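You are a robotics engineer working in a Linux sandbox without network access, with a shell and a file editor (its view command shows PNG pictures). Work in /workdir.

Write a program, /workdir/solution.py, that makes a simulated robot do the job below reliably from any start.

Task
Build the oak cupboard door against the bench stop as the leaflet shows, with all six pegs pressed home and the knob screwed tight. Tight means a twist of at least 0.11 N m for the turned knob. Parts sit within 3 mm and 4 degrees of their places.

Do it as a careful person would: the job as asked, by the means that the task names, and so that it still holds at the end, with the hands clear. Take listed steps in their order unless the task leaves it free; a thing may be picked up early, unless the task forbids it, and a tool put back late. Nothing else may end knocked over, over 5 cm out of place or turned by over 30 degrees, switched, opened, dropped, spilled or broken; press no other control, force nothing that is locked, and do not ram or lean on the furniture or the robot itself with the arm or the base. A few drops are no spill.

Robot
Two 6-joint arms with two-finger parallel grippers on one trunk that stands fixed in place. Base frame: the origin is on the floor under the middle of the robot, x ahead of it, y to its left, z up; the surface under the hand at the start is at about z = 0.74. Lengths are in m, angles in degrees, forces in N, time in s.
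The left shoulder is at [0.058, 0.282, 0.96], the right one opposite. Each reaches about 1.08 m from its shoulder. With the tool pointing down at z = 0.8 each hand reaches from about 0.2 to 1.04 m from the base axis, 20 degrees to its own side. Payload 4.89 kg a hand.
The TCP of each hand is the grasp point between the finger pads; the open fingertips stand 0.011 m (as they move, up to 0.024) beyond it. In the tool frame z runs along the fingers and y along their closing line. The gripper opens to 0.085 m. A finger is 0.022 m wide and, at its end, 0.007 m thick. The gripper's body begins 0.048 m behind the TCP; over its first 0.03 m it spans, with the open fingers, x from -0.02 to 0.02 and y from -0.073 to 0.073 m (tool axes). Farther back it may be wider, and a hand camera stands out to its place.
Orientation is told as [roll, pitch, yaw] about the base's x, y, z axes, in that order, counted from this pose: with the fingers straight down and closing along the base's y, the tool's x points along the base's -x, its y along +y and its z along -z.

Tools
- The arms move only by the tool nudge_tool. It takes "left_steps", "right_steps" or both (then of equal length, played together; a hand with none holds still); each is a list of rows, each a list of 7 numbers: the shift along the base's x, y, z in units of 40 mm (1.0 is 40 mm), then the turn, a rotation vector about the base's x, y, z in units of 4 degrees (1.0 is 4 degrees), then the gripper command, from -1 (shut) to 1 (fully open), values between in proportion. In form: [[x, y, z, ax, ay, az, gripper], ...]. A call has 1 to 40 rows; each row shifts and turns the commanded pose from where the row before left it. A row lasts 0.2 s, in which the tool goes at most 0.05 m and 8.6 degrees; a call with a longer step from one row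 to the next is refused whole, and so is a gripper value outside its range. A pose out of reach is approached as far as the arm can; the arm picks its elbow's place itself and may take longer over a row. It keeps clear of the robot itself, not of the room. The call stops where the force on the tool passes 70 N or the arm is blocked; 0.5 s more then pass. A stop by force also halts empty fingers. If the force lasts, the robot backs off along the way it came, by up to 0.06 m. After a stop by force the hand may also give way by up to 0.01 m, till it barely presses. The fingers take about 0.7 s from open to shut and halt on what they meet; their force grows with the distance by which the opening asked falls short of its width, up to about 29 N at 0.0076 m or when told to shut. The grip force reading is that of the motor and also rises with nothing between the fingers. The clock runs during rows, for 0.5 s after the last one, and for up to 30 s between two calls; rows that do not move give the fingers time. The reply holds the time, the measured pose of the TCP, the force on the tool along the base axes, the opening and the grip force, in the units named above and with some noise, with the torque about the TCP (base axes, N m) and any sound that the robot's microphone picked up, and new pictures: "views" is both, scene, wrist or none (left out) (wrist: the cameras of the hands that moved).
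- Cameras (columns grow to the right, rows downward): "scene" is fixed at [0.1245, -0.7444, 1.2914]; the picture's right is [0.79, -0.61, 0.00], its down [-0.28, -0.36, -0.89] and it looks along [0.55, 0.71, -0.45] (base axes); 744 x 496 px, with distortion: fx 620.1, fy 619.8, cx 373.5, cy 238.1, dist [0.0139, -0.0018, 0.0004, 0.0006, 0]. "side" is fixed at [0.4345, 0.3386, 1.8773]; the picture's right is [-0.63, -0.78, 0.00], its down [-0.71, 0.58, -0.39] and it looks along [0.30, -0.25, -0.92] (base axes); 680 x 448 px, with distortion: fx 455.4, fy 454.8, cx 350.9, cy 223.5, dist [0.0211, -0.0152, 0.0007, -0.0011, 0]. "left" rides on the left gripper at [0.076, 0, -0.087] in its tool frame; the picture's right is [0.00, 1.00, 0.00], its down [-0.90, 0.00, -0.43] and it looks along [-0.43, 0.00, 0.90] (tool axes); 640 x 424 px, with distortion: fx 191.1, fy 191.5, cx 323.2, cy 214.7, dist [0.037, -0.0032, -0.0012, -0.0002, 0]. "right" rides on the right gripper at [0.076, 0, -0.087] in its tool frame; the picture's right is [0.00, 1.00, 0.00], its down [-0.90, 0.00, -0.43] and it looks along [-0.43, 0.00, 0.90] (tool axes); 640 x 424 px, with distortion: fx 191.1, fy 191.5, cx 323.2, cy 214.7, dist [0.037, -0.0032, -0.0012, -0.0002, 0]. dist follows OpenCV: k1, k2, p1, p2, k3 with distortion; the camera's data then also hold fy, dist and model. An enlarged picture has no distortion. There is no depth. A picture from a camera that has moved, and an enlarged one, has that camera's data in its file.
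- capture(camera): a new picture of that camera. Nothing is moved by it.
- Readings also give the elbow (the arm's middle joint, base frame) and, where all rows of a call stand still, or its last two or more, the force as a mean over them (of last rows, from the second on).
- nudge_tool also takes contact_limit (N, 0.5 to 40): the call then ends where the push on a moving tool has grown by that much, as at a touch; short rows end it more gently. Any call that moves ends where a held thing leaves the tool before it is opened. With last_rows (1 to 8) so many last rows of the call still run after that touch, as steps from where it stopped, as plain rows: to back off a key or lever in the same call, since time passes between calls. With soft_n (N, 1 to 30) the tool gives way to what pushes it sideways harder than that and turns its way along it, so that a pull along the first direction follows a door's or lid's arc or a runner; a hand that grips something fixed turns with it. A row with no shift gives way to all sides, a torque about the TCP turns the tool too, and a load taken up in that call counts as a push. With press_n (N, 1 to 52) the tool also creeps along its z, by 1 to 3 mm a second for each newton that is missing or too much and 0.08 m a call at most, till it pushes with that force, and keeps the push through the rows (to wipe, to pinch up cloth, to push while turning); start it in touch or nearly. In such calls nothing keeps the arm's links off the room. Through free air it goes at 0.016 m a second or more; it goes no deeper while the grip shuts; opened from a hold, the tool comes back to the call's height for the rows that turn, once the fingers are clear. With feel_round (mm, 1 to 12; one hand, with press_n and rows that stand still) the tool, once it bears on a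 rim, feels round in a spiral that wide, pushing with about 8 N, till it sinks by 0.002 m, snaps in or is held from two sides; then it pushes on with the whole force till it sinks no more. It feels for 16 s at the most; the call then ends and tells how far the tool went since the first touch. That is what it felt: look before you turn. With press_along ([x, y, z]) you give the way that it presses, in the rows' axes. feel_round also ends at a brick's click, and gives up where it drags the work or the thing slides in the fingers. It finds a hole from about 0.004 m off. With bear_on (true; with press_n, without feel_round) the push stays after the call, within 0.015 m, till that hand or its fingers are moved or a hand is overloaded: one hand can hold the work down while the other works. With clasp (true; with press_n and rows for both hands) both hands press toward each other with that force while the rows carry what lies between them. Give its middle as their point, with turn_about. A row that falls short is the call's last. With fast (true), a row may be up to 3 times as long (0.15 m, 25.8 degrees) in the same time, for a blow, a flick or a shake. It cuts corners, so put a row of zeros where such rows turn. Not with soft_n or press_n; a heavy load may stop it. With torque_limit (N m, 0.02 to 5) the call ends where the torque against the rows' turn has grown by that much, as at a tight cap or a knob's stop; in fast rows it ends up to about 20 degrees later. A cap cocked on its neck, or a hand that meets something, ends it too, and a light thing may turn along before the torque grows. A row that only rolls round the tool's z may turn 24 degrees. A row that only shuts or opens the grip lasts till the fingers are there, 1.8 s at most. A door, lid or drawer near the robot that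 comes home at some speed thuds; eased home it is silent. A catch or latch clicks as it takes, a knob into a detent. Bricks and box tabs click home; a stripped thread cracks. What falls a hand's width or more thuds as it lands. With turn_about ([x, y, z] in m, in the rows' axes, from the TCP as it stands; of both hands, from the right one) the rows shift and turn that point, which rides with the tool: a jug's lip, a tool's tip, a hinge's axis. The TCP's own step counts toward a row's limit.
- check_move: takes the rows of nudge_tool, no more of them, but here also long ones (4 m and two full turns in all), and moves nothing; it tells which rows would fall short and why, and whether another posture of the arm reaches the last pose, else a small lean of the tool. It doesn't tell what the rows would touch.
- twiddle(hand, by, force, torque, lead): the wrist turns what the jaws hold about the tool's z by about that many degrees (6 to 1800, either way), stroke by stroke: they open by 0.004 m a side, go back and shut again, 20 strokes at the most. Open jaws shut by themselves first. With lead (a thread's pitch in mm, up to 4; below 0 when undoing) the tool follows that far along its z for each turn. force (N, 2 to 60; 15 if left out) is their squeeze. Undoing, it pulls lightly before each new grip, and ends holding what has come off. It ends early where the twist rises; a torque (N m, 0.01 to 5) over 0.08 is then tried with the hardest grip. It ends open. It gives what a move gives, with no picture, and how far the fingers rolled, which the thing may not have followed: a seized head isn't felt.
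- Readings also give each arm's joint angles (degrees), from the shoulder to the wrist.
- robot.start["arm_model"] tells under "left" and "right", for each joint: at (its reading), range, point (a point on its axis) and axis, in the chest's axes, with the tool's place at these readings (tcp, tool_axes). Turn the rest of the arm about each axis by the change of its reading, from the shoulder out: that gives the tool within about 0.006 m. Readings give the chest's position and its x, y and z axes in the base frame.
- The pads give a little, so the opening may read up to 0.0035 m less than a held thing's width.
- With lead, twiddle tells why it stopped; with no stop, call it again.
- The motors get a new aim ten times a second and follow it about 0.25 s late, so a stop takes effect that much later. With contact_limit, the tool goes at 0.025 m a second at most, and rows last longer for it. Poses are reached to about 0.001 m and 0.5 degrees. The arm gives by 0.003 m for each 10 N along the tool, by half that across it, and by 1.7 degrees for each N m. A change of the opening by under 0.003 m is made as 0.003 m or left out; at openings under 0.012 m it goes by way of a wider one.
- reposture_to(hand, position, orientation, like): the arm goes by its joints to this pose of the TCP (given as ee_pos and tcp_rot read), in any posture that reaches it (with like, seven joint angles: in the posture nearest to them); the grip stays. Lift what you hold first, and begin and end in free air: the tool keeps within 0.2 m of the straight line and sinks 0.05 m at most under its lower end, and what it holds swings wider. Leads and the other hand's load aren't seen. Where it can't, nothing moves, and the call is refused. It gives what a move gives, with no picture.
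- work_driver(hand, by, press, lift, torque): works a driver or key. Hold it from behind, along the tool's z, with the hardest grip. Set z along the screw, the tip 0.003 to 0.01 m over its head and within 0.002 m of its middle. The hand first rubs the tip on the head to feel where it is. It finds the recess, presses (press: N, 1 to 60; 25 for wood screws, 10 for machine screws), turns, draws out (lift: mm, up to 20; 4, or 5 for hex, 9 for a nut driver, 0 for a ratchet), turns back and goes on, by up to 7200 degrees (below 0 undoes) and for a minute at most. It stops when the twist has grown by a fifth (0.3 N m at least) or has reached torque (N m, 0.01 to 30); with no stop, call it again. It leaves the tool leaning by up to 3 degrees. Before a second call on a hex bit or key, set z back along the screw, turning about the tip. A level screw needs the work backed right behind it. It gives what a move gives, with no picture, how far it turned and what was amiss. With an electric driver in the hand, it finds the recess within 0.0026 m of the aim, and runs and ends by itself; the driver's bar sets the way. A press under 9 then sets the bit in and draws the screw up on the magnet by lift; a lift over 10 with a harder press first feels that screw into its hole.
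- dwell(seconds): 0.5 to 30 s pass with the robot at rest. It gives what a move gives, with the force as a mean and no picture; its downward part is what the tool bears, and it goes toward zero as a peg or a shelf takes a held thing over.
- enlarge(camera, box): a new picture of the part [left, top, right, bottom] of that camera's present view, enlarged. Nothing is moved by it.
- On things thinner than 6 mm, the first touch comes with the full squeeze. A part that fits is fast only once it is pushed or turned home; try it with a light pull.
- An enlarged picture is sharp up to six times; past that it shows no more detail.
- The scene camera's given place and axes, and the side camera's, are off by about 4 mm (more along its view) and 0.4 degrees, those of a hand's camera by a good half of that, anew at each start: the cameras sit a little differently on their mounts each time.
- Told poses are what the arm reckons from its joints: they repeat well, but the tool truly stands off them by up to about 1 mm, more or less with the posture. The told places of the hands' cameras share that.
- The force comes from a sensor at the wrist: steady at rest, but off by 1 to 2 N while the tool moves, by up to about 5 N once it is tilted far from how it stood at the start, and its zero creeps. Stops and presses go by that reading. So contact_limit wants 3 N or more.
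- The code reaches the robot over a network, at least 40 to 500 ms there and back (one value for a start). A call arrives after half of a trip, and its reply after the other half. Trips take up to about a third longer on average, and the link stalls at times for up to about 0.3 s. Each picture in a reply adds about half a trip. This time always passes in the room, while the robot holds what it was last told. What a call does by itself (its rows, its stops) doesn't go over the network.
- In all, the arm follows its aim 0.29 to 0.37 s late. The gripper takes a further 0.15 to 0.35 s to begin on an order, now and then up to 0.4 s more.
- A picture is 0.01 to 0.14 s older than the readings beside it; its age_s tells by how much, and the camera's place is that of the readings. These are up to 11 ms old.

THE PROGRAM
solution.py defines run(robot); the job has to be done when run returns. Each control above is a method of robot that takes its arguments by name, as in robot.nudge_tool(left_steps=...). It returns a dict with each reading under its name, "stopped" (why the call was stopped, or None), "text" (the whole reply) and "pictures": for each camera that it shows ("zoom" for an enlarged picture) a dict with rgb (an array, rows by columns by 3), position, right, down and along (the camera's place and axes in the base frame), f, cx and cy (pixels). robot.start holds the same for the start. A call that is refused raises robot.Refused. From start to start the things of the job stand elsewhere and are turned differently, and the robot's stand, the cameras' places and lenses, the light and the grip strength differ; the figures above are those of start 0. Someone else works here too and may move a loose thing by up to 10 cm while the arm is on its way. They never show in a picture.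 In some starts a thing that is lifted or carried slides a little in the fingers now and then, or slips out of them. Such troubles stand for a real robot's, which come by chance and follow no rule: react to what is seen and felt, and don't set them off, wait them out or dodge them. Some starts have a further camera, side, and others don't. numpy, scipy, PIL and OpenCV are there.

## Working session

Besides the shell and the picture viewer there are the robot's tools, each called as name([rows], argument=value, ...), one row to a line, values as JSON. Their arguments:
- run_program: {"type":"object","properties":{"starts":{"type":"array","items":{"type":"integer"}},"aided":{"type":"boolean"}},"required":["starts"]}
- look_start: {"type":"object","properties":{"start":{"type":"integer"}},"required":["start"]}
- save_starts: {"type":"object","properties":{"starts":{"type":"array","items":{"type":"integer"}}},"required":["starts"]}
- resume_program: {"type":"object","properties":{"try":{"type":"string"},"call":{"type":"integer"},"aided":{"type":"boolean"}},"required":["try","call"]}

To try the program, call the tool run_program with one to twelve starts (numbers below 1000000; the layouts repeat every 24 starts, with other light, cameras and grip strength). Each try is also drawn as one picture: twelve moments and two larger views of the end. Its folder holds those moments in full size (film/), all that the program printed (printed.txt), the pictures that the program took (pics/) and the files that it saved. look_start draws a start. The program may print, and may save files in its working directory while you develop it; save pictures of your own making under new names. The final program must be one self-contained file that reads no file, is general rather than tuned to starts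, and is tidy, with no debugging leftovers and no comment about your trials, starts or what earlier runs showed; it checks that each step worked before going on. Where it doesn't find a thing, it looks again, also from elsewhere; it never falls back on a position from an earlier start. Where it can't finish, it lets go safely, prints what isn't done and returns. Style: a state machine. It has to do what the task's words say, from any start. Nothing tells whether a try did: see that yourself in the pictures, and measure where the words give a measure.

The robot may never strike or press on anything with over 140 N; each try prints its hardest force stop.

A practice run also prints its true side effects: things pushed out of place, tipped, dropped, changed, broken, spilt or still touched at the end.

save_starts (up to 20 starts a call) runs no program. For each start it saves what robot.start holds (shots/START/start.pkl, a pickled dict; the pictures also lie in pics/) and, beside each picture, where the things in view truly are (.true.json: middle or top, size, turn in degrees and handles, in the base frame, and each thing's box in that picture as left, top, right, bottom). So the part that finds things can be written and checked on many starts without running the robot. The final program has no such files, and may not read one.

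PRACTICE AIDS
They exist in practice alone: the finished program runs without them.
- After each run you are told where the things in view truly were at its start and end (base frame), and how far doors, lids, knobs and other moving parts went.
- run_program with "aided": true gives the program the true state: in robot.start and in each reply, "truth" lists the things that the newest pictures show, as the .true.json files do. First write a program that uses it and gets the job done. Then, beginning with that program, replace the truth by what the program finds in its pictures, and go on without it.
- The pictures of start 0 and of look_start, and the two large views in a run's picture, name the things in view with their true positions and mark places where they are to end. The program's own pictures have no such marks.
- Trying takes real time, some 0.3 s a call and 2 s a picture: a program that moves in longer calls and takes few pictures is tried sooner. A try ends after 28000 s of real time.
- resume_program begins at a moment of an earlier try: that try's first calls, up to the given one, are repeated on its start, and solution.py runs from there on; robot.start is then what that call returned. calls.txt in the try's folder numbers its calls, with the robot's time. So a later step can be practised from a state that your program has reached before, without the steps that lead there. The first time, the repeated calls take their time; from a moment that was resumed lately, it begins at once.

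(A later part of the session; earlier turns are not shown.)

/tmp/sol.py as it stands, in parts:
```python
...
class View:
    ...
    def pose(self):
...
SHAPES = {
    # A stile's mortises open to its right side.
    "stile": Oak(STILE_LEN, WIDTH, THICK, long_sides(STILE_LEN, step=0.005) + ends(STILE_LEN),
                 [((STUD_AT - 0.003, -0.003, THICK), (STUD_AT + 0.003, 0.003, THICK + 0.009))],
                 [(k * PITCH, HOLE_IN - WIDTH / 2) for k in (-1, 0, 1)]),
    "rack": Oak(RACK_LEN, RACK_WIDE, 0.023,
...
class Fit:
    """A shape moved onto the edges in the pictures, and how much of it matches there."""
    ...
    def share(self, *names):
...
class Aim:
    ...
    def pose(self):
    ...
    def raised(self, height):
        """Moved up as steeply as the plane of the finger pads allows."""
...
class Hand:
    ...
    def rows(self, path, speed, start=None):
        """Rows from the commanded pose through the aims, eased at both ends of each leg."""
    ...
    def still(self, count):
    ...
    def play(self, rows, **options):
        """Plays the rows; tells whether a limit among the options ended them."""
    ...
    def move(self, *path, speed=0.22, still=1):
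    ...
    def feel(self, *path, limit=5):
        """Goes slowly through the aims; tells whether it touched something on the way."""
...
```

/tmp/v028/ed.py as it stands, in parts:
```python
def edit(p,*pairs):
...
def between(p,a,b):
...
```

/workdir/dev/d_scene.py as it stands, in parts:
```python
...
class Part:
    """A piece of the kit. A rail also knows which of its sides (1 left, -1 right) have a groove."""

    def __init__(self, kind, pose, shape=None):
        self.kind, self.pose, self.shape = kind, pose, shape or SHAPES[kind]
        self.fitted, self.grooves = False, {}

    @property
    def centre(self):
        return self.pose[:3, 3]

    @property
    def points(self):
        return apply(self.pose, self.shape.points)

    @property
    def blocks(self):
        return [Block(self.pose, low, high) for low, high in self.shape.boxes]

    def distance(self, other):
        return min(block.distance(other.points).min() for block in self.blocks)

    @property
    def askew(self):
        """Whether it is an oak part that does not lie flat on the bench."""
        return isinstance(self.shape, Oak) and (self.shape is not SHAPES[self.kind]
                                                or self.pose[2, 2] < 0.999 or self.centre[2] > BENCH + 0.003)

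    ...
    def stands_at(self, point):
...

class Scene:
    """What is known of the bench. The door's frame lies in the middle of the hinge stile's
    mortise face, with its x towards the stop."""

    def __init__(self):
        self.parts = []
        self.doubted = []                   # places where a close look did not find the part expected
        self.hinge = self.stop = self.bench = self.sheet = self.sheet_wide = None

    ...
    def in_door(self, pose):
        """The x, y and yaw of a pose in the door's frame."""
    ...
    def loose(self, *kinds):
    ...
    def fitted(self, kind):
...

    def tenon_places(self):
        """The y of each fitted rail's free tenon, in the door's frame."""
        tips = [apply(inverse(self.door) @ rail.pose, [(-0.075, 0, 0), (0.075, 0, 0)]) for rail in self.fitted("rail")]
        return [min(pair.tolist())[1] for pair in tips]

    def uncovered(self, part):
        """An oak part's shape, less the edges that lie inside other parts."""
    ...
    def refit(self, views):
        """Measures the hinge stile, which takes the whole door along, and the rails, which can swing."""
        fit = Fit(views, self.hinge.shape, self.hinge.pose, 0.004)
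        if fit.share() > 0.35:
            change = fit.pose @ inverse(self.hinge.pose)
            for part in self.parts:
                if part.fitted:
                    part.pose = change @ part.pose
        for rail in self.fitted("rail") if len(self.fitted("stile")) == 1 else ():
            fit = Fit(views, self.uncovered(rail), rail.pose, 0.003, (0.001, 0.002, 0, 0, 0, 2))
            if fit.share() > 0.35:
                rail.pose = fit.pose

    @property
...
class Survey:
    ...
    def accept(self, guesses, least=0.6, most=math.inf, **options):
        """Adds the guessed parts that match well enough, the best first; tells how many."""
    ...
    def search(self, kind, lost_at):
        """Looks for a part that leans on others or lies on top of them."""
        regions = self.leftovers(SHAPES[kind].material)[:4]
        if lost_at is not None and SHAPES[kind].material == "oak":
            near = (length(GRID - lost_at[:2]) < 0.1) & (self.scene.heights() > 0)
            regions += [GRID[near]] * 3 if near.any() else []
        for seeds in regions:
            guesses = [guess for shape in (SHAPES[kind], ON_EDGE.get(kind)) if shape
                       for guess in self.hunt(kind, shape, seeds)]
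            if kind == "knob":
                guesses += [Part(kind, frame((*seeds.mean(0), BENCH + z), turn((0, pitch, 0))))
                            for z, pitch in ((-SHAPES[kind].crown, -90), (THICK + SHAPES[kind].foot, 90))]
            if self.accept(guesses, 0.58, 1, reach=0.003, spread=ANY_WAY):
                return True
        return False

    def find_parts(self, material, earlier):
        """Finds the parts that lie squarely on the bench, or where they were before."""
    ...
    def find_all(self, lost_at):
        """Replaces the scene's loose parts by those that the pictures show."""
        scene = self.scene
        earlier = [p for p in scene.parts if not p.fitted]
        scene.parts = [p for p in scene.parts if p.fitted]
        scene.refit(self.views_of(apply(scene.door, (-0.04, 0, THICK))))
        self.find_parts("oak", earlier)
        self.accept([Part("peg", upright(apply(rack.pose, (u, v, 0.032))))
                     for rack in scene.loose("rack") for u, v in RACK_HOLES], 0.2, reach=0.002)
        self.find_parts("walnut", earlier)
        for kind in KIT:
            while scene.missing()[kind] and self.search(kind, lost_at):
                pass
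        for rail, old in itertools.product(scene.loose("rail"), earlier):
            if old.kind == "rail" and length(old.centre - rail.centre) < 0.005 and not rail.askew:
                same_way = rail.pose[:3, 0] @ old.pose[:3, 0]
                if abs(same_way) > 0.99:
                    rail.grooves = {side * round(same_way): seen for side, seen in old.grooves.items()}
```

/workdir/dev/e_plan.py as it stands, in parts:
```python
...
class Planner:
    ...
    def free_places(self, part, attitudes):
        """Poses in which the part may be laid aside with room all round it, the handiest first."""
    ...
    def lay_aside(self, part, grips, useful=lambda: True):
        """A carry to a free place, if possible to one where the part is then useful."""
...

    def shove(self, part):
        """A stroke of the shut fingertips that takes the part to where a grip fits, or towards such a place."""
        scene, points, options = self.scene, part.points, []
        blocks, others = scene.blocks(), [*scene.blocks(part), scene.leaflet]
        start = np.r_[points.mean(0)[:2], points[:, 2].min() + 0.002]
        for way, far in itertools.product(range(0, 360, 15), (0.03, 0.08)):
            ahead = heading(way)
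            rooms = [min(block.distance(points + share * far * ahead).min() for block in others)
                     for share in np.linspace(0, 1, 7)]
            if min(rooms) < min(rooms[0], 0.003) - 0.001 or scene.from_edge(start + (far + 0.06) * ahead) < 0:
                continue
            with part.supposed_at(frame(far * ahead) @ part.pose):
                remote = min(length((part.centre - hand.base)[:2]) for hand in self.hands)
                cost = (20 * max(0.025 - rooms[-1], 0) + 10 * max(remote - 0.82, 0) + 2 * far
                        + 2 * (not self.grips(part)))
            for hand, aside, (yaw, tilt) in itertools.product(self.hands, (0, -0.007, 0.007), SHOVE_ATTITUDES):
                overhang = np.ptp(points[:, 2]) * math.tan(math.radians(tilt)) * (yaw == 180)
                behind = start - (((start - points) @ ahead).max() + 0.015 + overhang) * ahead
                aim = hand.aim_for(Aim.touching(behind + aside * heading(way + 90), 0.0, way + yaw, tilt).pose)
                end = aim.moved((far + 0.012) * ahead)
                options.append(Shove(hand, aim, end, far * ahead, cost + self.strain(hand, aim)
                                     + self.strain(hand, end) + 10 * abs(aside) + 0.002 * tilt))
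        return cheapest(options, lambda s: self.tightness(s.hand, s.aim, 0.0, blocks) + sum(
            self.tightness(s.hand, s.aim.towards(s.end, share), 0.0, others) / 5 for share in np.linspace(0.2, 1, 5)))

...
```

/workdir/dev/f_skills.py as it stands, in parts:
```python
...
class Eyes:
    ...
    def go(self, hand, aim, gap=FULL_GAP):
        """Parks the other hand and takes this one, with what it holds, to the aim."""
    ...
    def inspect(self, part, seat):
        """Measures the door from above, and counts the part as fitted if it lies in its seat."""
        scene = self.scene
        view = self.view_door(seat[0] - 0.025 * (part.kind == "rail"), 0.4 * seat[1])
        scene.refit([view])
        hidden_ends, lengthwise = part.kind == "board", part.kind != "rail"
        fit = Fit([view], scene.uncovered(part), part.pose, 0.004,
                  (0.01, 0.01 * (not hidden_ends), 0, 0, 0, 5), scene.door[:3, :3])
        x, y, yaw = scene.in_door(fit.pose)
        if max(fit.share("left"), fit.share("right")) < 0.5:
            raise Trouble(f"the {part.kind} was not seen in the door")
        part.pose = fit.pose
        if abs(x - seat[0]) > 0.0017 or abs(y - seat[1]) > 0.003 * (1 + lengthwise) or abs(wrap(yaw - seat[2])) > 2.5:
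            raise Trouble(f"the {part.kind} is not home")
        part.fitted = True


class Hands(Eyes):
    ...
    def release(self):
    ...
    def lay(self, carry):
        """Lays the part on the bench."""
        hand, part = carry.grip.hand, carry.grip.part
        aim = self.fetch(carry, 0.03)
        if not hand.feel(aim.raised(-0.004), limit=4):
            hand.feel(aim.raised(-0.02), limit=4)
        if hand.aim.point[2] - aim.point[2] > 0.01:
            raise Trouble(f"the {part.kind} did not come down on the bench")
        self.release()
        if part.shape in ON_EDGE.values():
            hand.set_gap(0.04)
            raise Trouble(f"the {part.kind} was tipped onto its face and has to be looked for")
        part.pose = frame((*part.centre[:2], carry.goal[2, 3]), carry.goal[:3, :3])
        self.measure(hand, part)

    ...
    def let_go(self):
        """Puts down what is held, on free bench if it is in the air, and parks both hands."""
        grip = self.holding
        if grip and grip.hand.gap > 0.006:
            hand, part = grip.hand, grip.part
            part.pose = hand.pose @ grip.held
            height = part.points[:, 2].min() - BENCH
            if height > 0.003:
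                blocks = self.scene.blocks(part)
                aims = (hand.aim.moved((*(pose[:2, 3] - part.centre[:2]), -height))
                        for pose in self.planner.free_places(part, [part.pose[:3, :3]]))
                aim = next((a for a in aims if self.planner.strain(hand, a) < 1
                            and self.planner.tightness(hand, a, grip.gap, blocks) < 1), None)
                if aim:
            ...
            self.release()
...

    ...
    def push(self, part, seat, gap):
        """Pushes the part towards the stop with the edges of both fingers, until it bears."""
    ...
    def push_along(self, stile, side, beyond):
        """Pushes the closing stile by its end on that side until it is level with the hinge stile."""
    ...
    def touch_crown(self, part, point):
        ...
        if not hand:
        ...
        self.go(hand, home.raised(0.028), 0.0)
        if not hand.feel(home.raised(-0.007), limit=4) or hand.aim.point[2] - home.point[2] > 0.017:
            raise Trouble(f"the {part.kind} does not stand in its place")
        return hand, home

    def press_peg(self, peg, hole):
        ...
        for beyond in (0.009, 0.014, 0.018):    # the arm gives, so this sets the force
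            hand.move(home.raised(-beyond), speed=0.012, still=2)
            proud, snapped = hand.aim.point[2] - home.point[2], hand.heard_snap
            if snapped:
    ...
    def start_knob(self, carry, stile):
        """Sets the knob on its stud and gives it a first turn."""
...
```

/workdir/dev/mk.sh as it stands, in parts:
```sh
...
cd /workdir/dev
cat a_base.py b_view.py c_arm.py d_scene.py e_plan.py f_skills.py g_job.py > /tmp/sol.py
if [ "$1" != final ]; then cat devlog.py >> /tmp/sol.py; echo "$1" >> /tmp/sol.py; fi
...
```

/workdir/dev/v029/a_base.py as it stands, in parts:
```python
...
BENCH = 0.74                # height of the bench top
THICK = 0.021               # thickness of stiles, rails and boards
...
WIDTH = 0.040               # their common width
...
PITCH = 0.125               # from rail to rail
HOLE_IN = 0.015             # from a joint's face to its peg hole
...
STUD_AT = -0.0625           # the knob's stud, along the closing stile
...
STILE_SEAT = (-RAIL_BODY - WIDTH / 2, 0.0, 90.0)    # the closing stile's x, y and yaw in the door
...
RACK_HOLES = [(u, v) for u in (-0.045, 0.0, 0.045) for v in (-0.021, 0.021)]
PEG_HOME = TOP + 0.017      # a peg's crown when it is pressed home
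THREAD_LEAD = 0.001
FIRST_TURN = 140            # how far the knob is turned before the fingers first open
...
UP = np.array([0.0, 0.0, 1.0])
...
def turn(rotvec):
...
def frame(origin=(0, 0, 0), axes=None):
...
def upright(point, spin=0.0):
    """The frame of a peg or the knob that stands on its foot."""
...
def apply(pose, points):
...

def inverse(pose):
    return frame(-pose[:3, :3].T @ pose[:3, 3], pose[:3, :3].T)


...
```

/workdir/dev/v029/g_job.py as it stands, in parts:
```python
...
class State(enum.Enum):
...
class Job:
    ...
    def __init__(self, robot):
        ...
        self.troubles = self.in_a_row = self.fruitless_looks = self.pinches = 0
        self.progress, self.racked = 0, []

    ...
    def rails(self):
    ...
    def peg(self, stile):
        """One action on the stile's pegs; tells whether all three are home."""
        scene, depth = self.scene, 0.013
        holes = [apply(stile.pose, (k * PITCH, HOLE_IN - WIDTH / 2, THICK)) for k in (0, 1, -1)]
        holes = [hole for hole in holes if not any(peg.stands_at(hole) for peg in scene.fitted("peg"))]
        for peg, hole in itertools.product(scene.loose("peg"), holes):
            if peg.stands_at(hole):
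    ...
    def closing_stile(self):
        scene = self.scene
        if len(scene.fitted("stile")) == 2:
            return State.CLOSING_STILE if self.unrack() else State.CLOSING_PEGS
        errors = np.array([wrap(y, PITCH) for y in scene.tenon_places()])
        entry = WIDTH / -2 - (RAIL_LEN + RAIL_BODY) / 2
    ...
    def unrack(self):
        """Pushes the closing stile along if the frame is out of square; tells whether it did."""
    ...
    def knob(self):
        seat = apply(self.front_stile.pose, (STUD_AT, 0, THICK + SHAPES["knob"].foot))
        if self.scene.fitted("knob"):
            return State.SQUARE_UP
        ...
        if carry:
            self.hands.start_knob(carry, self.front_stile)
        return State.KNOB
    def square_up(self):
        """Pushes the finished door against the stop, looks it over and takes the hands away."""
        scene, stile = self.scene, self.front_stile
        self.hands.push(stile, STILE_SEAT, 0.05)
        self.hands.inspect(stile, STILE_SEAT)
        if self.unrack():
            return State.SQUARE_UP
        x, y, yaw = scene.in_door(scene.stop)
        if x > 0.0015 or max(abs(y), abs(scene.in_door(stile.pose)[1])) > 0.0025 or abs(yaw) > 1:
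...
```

```bash
cd /workdir/dev; cat > /tmp/e.py <<'EOF'
from ed import *
edit('a_base.py','''def inverse(pose):
    return frame(-pose[:3, :3].T @ pose[:3, 3], pose[:3, :3].T)
''','''def inverse(pose):
    return np.linalg.inv(pose)
''',
'''THREAD_LEAD =''','''HOME_WITHIN = 0.0017        # how near its seat a part has to be seen
THREAD_LEAD =''')
edit('f_skills.py',
'''            hand.move(home.raised(-beyond), speed=0.012, still=2)
''','''            hand.play(hand.rows([home.raised(-beyond)], 0.012) + hand.still(2), contact_limit=35)
''',
'''        if not hand.feel(home.raised(-0.007), limit=4) or hand.aim.point[2] - home.point[2] > 0.017:
''','''        if not hand.feel(home.raised(-0.007), limit=4) or not -0.003 < hand.aim.point[2] - home.point[2] < 0.017:
            self.scene.doubted.append(part.centre)
''',
"abs(x - seat[0]) > 0.0017 or","abs(x - seat[0]) > HOME_WITHIN or",
between('f_skills.py','''            height = part.points[:, 2].min() - BENCH
''','''            self.release()
        self.holding = None'''),
'''            if part.points[:, 2].min() > BENCH + 0.003:
                aim = self.planner.put_down(grip._replace(aim=hand.aim))
                if aim:
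                    self.go(hand, aim.raised(0.03))
                hand.feel(hand.aim.raised(-0.1), limit=4)
''')
edit('e_plan.py','''    def shove(self, part):''','''    def put_down(self, grip):
        """An aim that brings a held part to a free place: lying if the grip allows it, else as it is."""
        part = grip.part
        carry = self.lay_aside(part, [grip]) if part.kind == "peg" else None
        places = [] if carry else self.free_places(part, [part.pose[:3, :3]])
        carry = carry or self.carry([grip], places[:200])
        return carry and carry.aim

    def shove(self, part):''')
edit('d_scene.py',
'''    def tenon_places(self):''','''    @property
    def closing(self):
        """The closing stile, once it is fitted."""
        return next((stile for stile in self.fitted("stile") if stile is not self.hinge), None)

    def in_sockets(self):
        """The pegs and the knob that might stand in the rack, in the stiles' holes or on the stud."""
        holes = [apply(rack.pose, (u, v, 0.032)) for rack in self.loose("rack") for u, v in RACK_HOLES]
        holes += [hole + 0.012 * UP for stile in self.fitted("stile") for hole in peg_holes(stile)]
        studs = [knob_seat(self.closing) + 0.003 * UP] if self.closing else []
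        return [Part("peg", upright(hole)) for hole in holes] + [Part("knob", upright(stud)) for stud in studs]

    def tenon_places(self):''',
'''class Scene:''','''def peg_holes(stile):
    return [apply(stile.pose, (k * PITCH, HOLE_IN - WIDTH / 2, THICK)) for k in (0, 1, -1)]


def knob_seat(stile):
    """Where the middle of the knob's head belongs."""
    return apply(stile.pose, (STUD_AT, 0, THICK + SHAPES["knob"].foot))


class Scene:''',
between('d_scene.py','''        """Measures the hinge stile, which takes''','''        fit = Fit(views, self.hinge.shape'''),
'''        """Measures the hinge stile, which takes the whole door along, and then the parts that
        have some play against it: the closing stile or, before that is on, the rails."""
''',
'''        for rail in self.fitted("rail") if len(self.fitted("stile")) == 1 else ():
            fit = Fit(views, self.uncovered(rail), rail.pose, 0.003, (0.001, 0.002, 0, 0, 0, 2))
            if fit.share() > 0.35:
                rail.pose = fit.pose
''','''        for part in [self.closing] if self.closing else self.fitted("rail"):
            fit = Fit(views, self.uncovered(part), part.pose, 0.003, (0.001, 0.002, 0, 0, 0, 2))
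            if fit.share() > 0.35:
                part.pose = fit.pose
''',
between('d_scene.py','''        self.accept([Part("peg", upright(apply(rack.pose''','''        self.find_parts("walnut"'''),
'''        self.accept(scene.in_sockets(), 0.2, reach=0.002)
''',
between('d_scene.py','''            if kind == "knob":
                guesses +=''','''            if self.accept(guesses, 0.58'''),
'''            if isinstance(SHAPES[kind], Turned):
                guesses += [Part(kind, frame((*seeds.mean(0), BENCH + z), turn((0, pitch, 0))))
                            for z, pitch in ((-SHAPES[kind].crown, -90), (SHAPES[kind].foot, 90))]
''',
'''        """Looks for a part that leans on others or lies on top of them."""''','''        """Looks for a part that stands on end, leans on others or lies on top of them."""''')
edit('g_job.py',
between('g_job.py','''        holes = [apply(stile.pose, (k * PITCH''','''        for peg, hole in'''),
'''        holes = [hole for hole in peg_holes(stile) if not any(peg.stands_at(hole) for peg in scene.fitted("peg"))]
''',
'''        if len(scene.fitted("stile")) == 2:
            return State.CLOSING_STILE if self.unrack() else State.CLOSING_PEGS
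''','''        if scene.closing:
            return State.CLOSING_PEGS if self.frame_is_true() else State.CLOSING_STILE
''',
between('g_job.py','''    @property
    def front_stile''','''        if self.scene.fitted("knob"):'''),
'''    def frame_is_true(self):
        """Tells whether the frame is square and closed; if it is not, pushes the closing stile to make it so."""
        stile = self.scene.closing
        x, y, _ = self.scene.in_door(stile.pose)
        if abs(y) > 0.0015 and len(self.skews) < 5:
            beyond = 0.6 * sum(abs(skew) for skew in self.skews if skew * y > 0)
            self.skews.append(y)
            self.hands.push_along(stile, math.copysign(1, y), min(beyond, 0.003))
        elif abs(x - STILE_SEAT[0]) <= HOME_WITHIN:
            return True
        self.hands.push(stile, STILE_SEAT, 0.05)
        self.hands.inspect(stile, STILE_SEAT)
        return False

    def closing_pegs(self):
        return State.KNOB if self.peg(self.scene.closing) else State.CLOSING_PEGS

    def knob(self):
        seat = knob_seat(self.scene.closing)
''',
"self.hands.start_knob(carry, self.front_stile)","self.hands.start_knob(carry, self.scene.closing)",
"scene, stile = self.scene, self.front_stile","scene, stile = self.scene, self.scene.closing",
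'''        if self.unrack():
            return State.SQUARE_UP
''','''        while not self.frame_is_true():
            pass
''',
"self.progress, self.racked = 0, []","self.progress, self.skews = 0, []")
EOF
PYTHONPATH=. python3 /tmp/e.py && ./mk.sh ""; KEEP=1 python3 t2.py 030_start18 | cut -c1-230 | sed 's/100/=/g' | sed -n '3,8p;20,30p'; ./why.sh 030_start9 7 | tail -32 | cut -c1-180
```

```text
2222 ../solution.py
30_18 0211 2s st:= ra:93 bo:90,84,82,78,77,75 kn:85 pe:75,59,51,92,87 
30_18 0287 4s st:97 ra:= bo:88,83,80,75,75,66 kn:96 pe:60,57,=,91,78  peg(799.3 -172.3 6.6 y86.2 p-0 r0)0.37 HUNTED peg(799.4 -164.9 10.0 y-160.3 p-88 r-2)
30_18 0306 4s st:= ra:98 bo:97,89,83,82,80,76 kn:90 pe:62,55,98,80,95  peg(803.1 -174.4 6.6 y=.4 p-0 r0)0.36 HUNTED peg(799.7 -164.8 9.5 y142.2 p-88 r-1)
30_18 0325 4s st:= ra:99 bo:90,88,80,78,74,69 kn:88 pe:75,54,94,90,71  peg(801.4 -172.2 6.6 y93.7 p-0 r0)0.33 HUNTED peg(799.2 -165.4 9.7 y-153.0 p-87 r1)
30_18 0401 4s st:99 ra:= bo:89,82,82,74,73,70 kn:98 pe:59,94,80,78,67  peg(802.0 -154.7 6.6 y-90.8 p-0 r0)0.35 HUNTED peg(799.7 -165.5 10.9 y-169.5 p-85 r5)
30_18 0420 4s st:= ra:= bo:89,89,82,79,78,77 kn:89 pe:55,93,87,84,92  peg(804.5 -163.9 6.6 y178.4 p-0 r0)0.33 HUNTED peg(800.0 -164.5 9.6 y176.1 p-87 r-1)
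#371 {cl4} R n2 d[-0.2,-0.3,-29.8] g-1.00 -> [0.7197,0.1708,0.7718] [-0.1,0.0,90.1] F[0.0,0.3,0.3] gap 0.0 t=829.7
#372 {cl15} R n1 d[-0.3,-14.0,-0.1] g-1.00 -> [0.7191,0.1572,0.7715] [-0.1,-0.1,90.1] F[-0.4,1.2,0.1] gap 0.0 t=831.1
#373 R n2 d[-0.1,13.9,0.0] g-1.00 -> [0.7195,0.1704,0.7714] [-0.1,0.0,90.1] F[-0.2,0.2,0.0] gap 0.0 t=832.4
#374 R n18 d[75.8,-169.9,102.5] g1.00 -> [0.7951,0.0016,0.8733] [0.3,-0.1,0.0] F[0.0,0.3,0.1] gap 0.0853 t=836.9
fit stile v 375 (881.0 1.0 0.0 y-89.9 p-0 r0) d [0.4,-0.0,0.0] b1.00 f1.00 h0.00 l0.73 r0.91
fit stile v 375 (717.9 1.8 0.0 y89.9 p-0 r0) d [-0.4,-2.9,0.0] b1.00 f1.00 h1.00 l1.00 r1.00
!! the closing stile on the rails: the stile is not home
--
#443 {cl4} L n2 d[0.0,0.0,-35.1] g-1.00 -> [0.7229,0.1274,0.8067] [-0.2,0.0,100.1] F[-0.3,1.0,-0.5] gap 0.0 t=965.6 TOUCH
#444 L n10 d[0.1,-0.5,-15.7] g-1.00 -> [0.7233,0.1269,0.801] [-0.2,0.1,100.1] F[-3.5,4.3,18.6] gap 0.0 t=968.5 || heard: snap
#445 L n5 d[0.0,0.0,44.0] g-1.00 -> [0.7227,0.1265,0.8361] [0.0,0.2,100.1] F[-0.1,0.5,-0.7] gap 0.0 t=970.4
#446 L n10 d[182.6,88.8,-41.1] g-1.00 -> [0.9054,0.2151,0.7954] [0.0,-0.1,75.0] F[-0.5,1.0,-0.1] gap 0.0 t=979.3
#447 {cl4} L n2 d[0.0,0.2,-30.4] g-1.00 -> [0.9054,0.2154,0.7652] [0.0,-0.1,75.0] F[0.3,0.9,-0.7] gap 0.0 t=981.5
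#448 {cl8} L n6 d[23.9,88.9,-0.3] g-1.00 -> [0.9295,0.3043,0.7648] [0.0,0.0,75.0] F[-0.4,0.4,-0.4] gap 0.0 t=986.2
#449 L n2 d[-1.4,-5.9,0.3] g-1.00 -> [0.9283,0.2989,0.7646] [0.0,-0.1,75.0] F[0.0,0.9,-0.4] gap 0.0 t=987.5
!! the pegs in the closing stile: the peg was pushed aside and has to be looked for
--
fit stile v 462 (880.8 1.0 0.0 y-89.9 p-0 r0) d [-0.0,0.0,0.0] b1.00 f1.00 h0.06 l0.84 r0.89
#470 L n18 d[405.8,-249.6,-151.8] g-1.00 -> [0.9055,0.3006,0.7973] [-0.1,-29.9,90.1] F[-0.3,1.2,-0.9] gap 0.0 t=1026.9
#471 {cl4} L n2 d[0.1,-0.1,-30.2] g-1.00 -> [0.9058,0.3002,0.7668] [-0.1,-29.9,90.1] F[0.4,1.5,-0.4] gap 0.0 t=1029.0
#472 {cl8} L n4 d[0.0,-42.0,-0.0] g-1.00 -> [0.9063,0.2587,0.7667] [-0.1,-29.9,90.1] F[0.2,1.4,-0.4] gap 0.0 t=1031.5
#473 L n2 d[0.3,6.2,0.0] g-1.00 -> [0.9061,0.2647,0.7668] [-0.1,-29.9,90.1] F[0.0,0.8,-0.8] gap 0.0 t=1032.8
!! the pegs in the closing stile: the peg was pushed aside and has to be looked for
--
reach peg left (761.7 250.0 6.3 y-90.8 p-0 r0) aim [89.0,-45.0,0.0] gap 0.024 cost 0.08 
#503 L n20 d[-5.7,22.4,46.2] g-0.43 -> [0.7614,0.2623,0.8088] [0.1,45.2,89.3] F[-0.3,-0.5,-1.6] gap 0.0238 t=1086.0
fit peg v 504 (760.4 250.1 6.3 y-90.7 p-0 r0) d [-1.3,0.1,0.0] h0.88 s0.54
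#505 {cl4} L n3 d[-1.2,0.2,-48.0] g-0.43 -> [0.7605,0.2627,0.7641] [0.1,45.2,89.3] F[-0.8,-0.8,-0.1] gap 0.0241 t=1089.3 TOUCH
#506 L n3 d[0.0,0.1,1.0] g-0.43 -> [0.7605,0.2626,0.7649] [0.1,45.1,89.3] F[-0.7,-0.9,-1.5] gap 0.0238 t=1090.8
#507 L n1 d[0.0,0.0,0.0] g-1.00 -> [0.7605,0.2625,0.7649] [0.1,45.1,89.3] F[-0.9,-0.9,-1.4] gap 0.0079 t=1092.5
#508 L n1 d[0.0,0.0,0.0] g-0.43 -> [0.7605,0.2625,0.7649] [0.1,45.1,89.3] F[-0.8,-0.7,-1.3] gap 0.0238 t=1094.0
!! the pegs in the closing stile: the fingers missed the peg
```

```bash
cd /workdir; wc -l dev/*.py solution.py; ls runs | tail -20
```

```text
   136 dev/a_base.py
   332 dev/b_view.py
   228 dev/c_arm.py
   404 dev/d_scene.py
    93 dev/devlog.py
   277 dev/e_plan.py
     8 dev/ed.py
   433 dev/f_skills.py
   318 dev/g_job.py
    10 dev/mont.py
    64 dev/off.py
    10 dev/t1.py
    21 dev/t2.py
     7 dev/t3.py
    12 dev/t4.py
    22 dev/t5.py
    14 dev/t6.py
    13 dev/t7.py
    12 dev/vf.py
  2222 solution.py
  4636 total
028_start8
028_start9
029_start1
029_start14
029_start16
029_start17
029_start18
029_start19
029_start2
029_start20
029_start21
029_start22
029_start23
029_start3
030_start0
030_start15
030_start18
030_start5
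030_start7
030_start9
```

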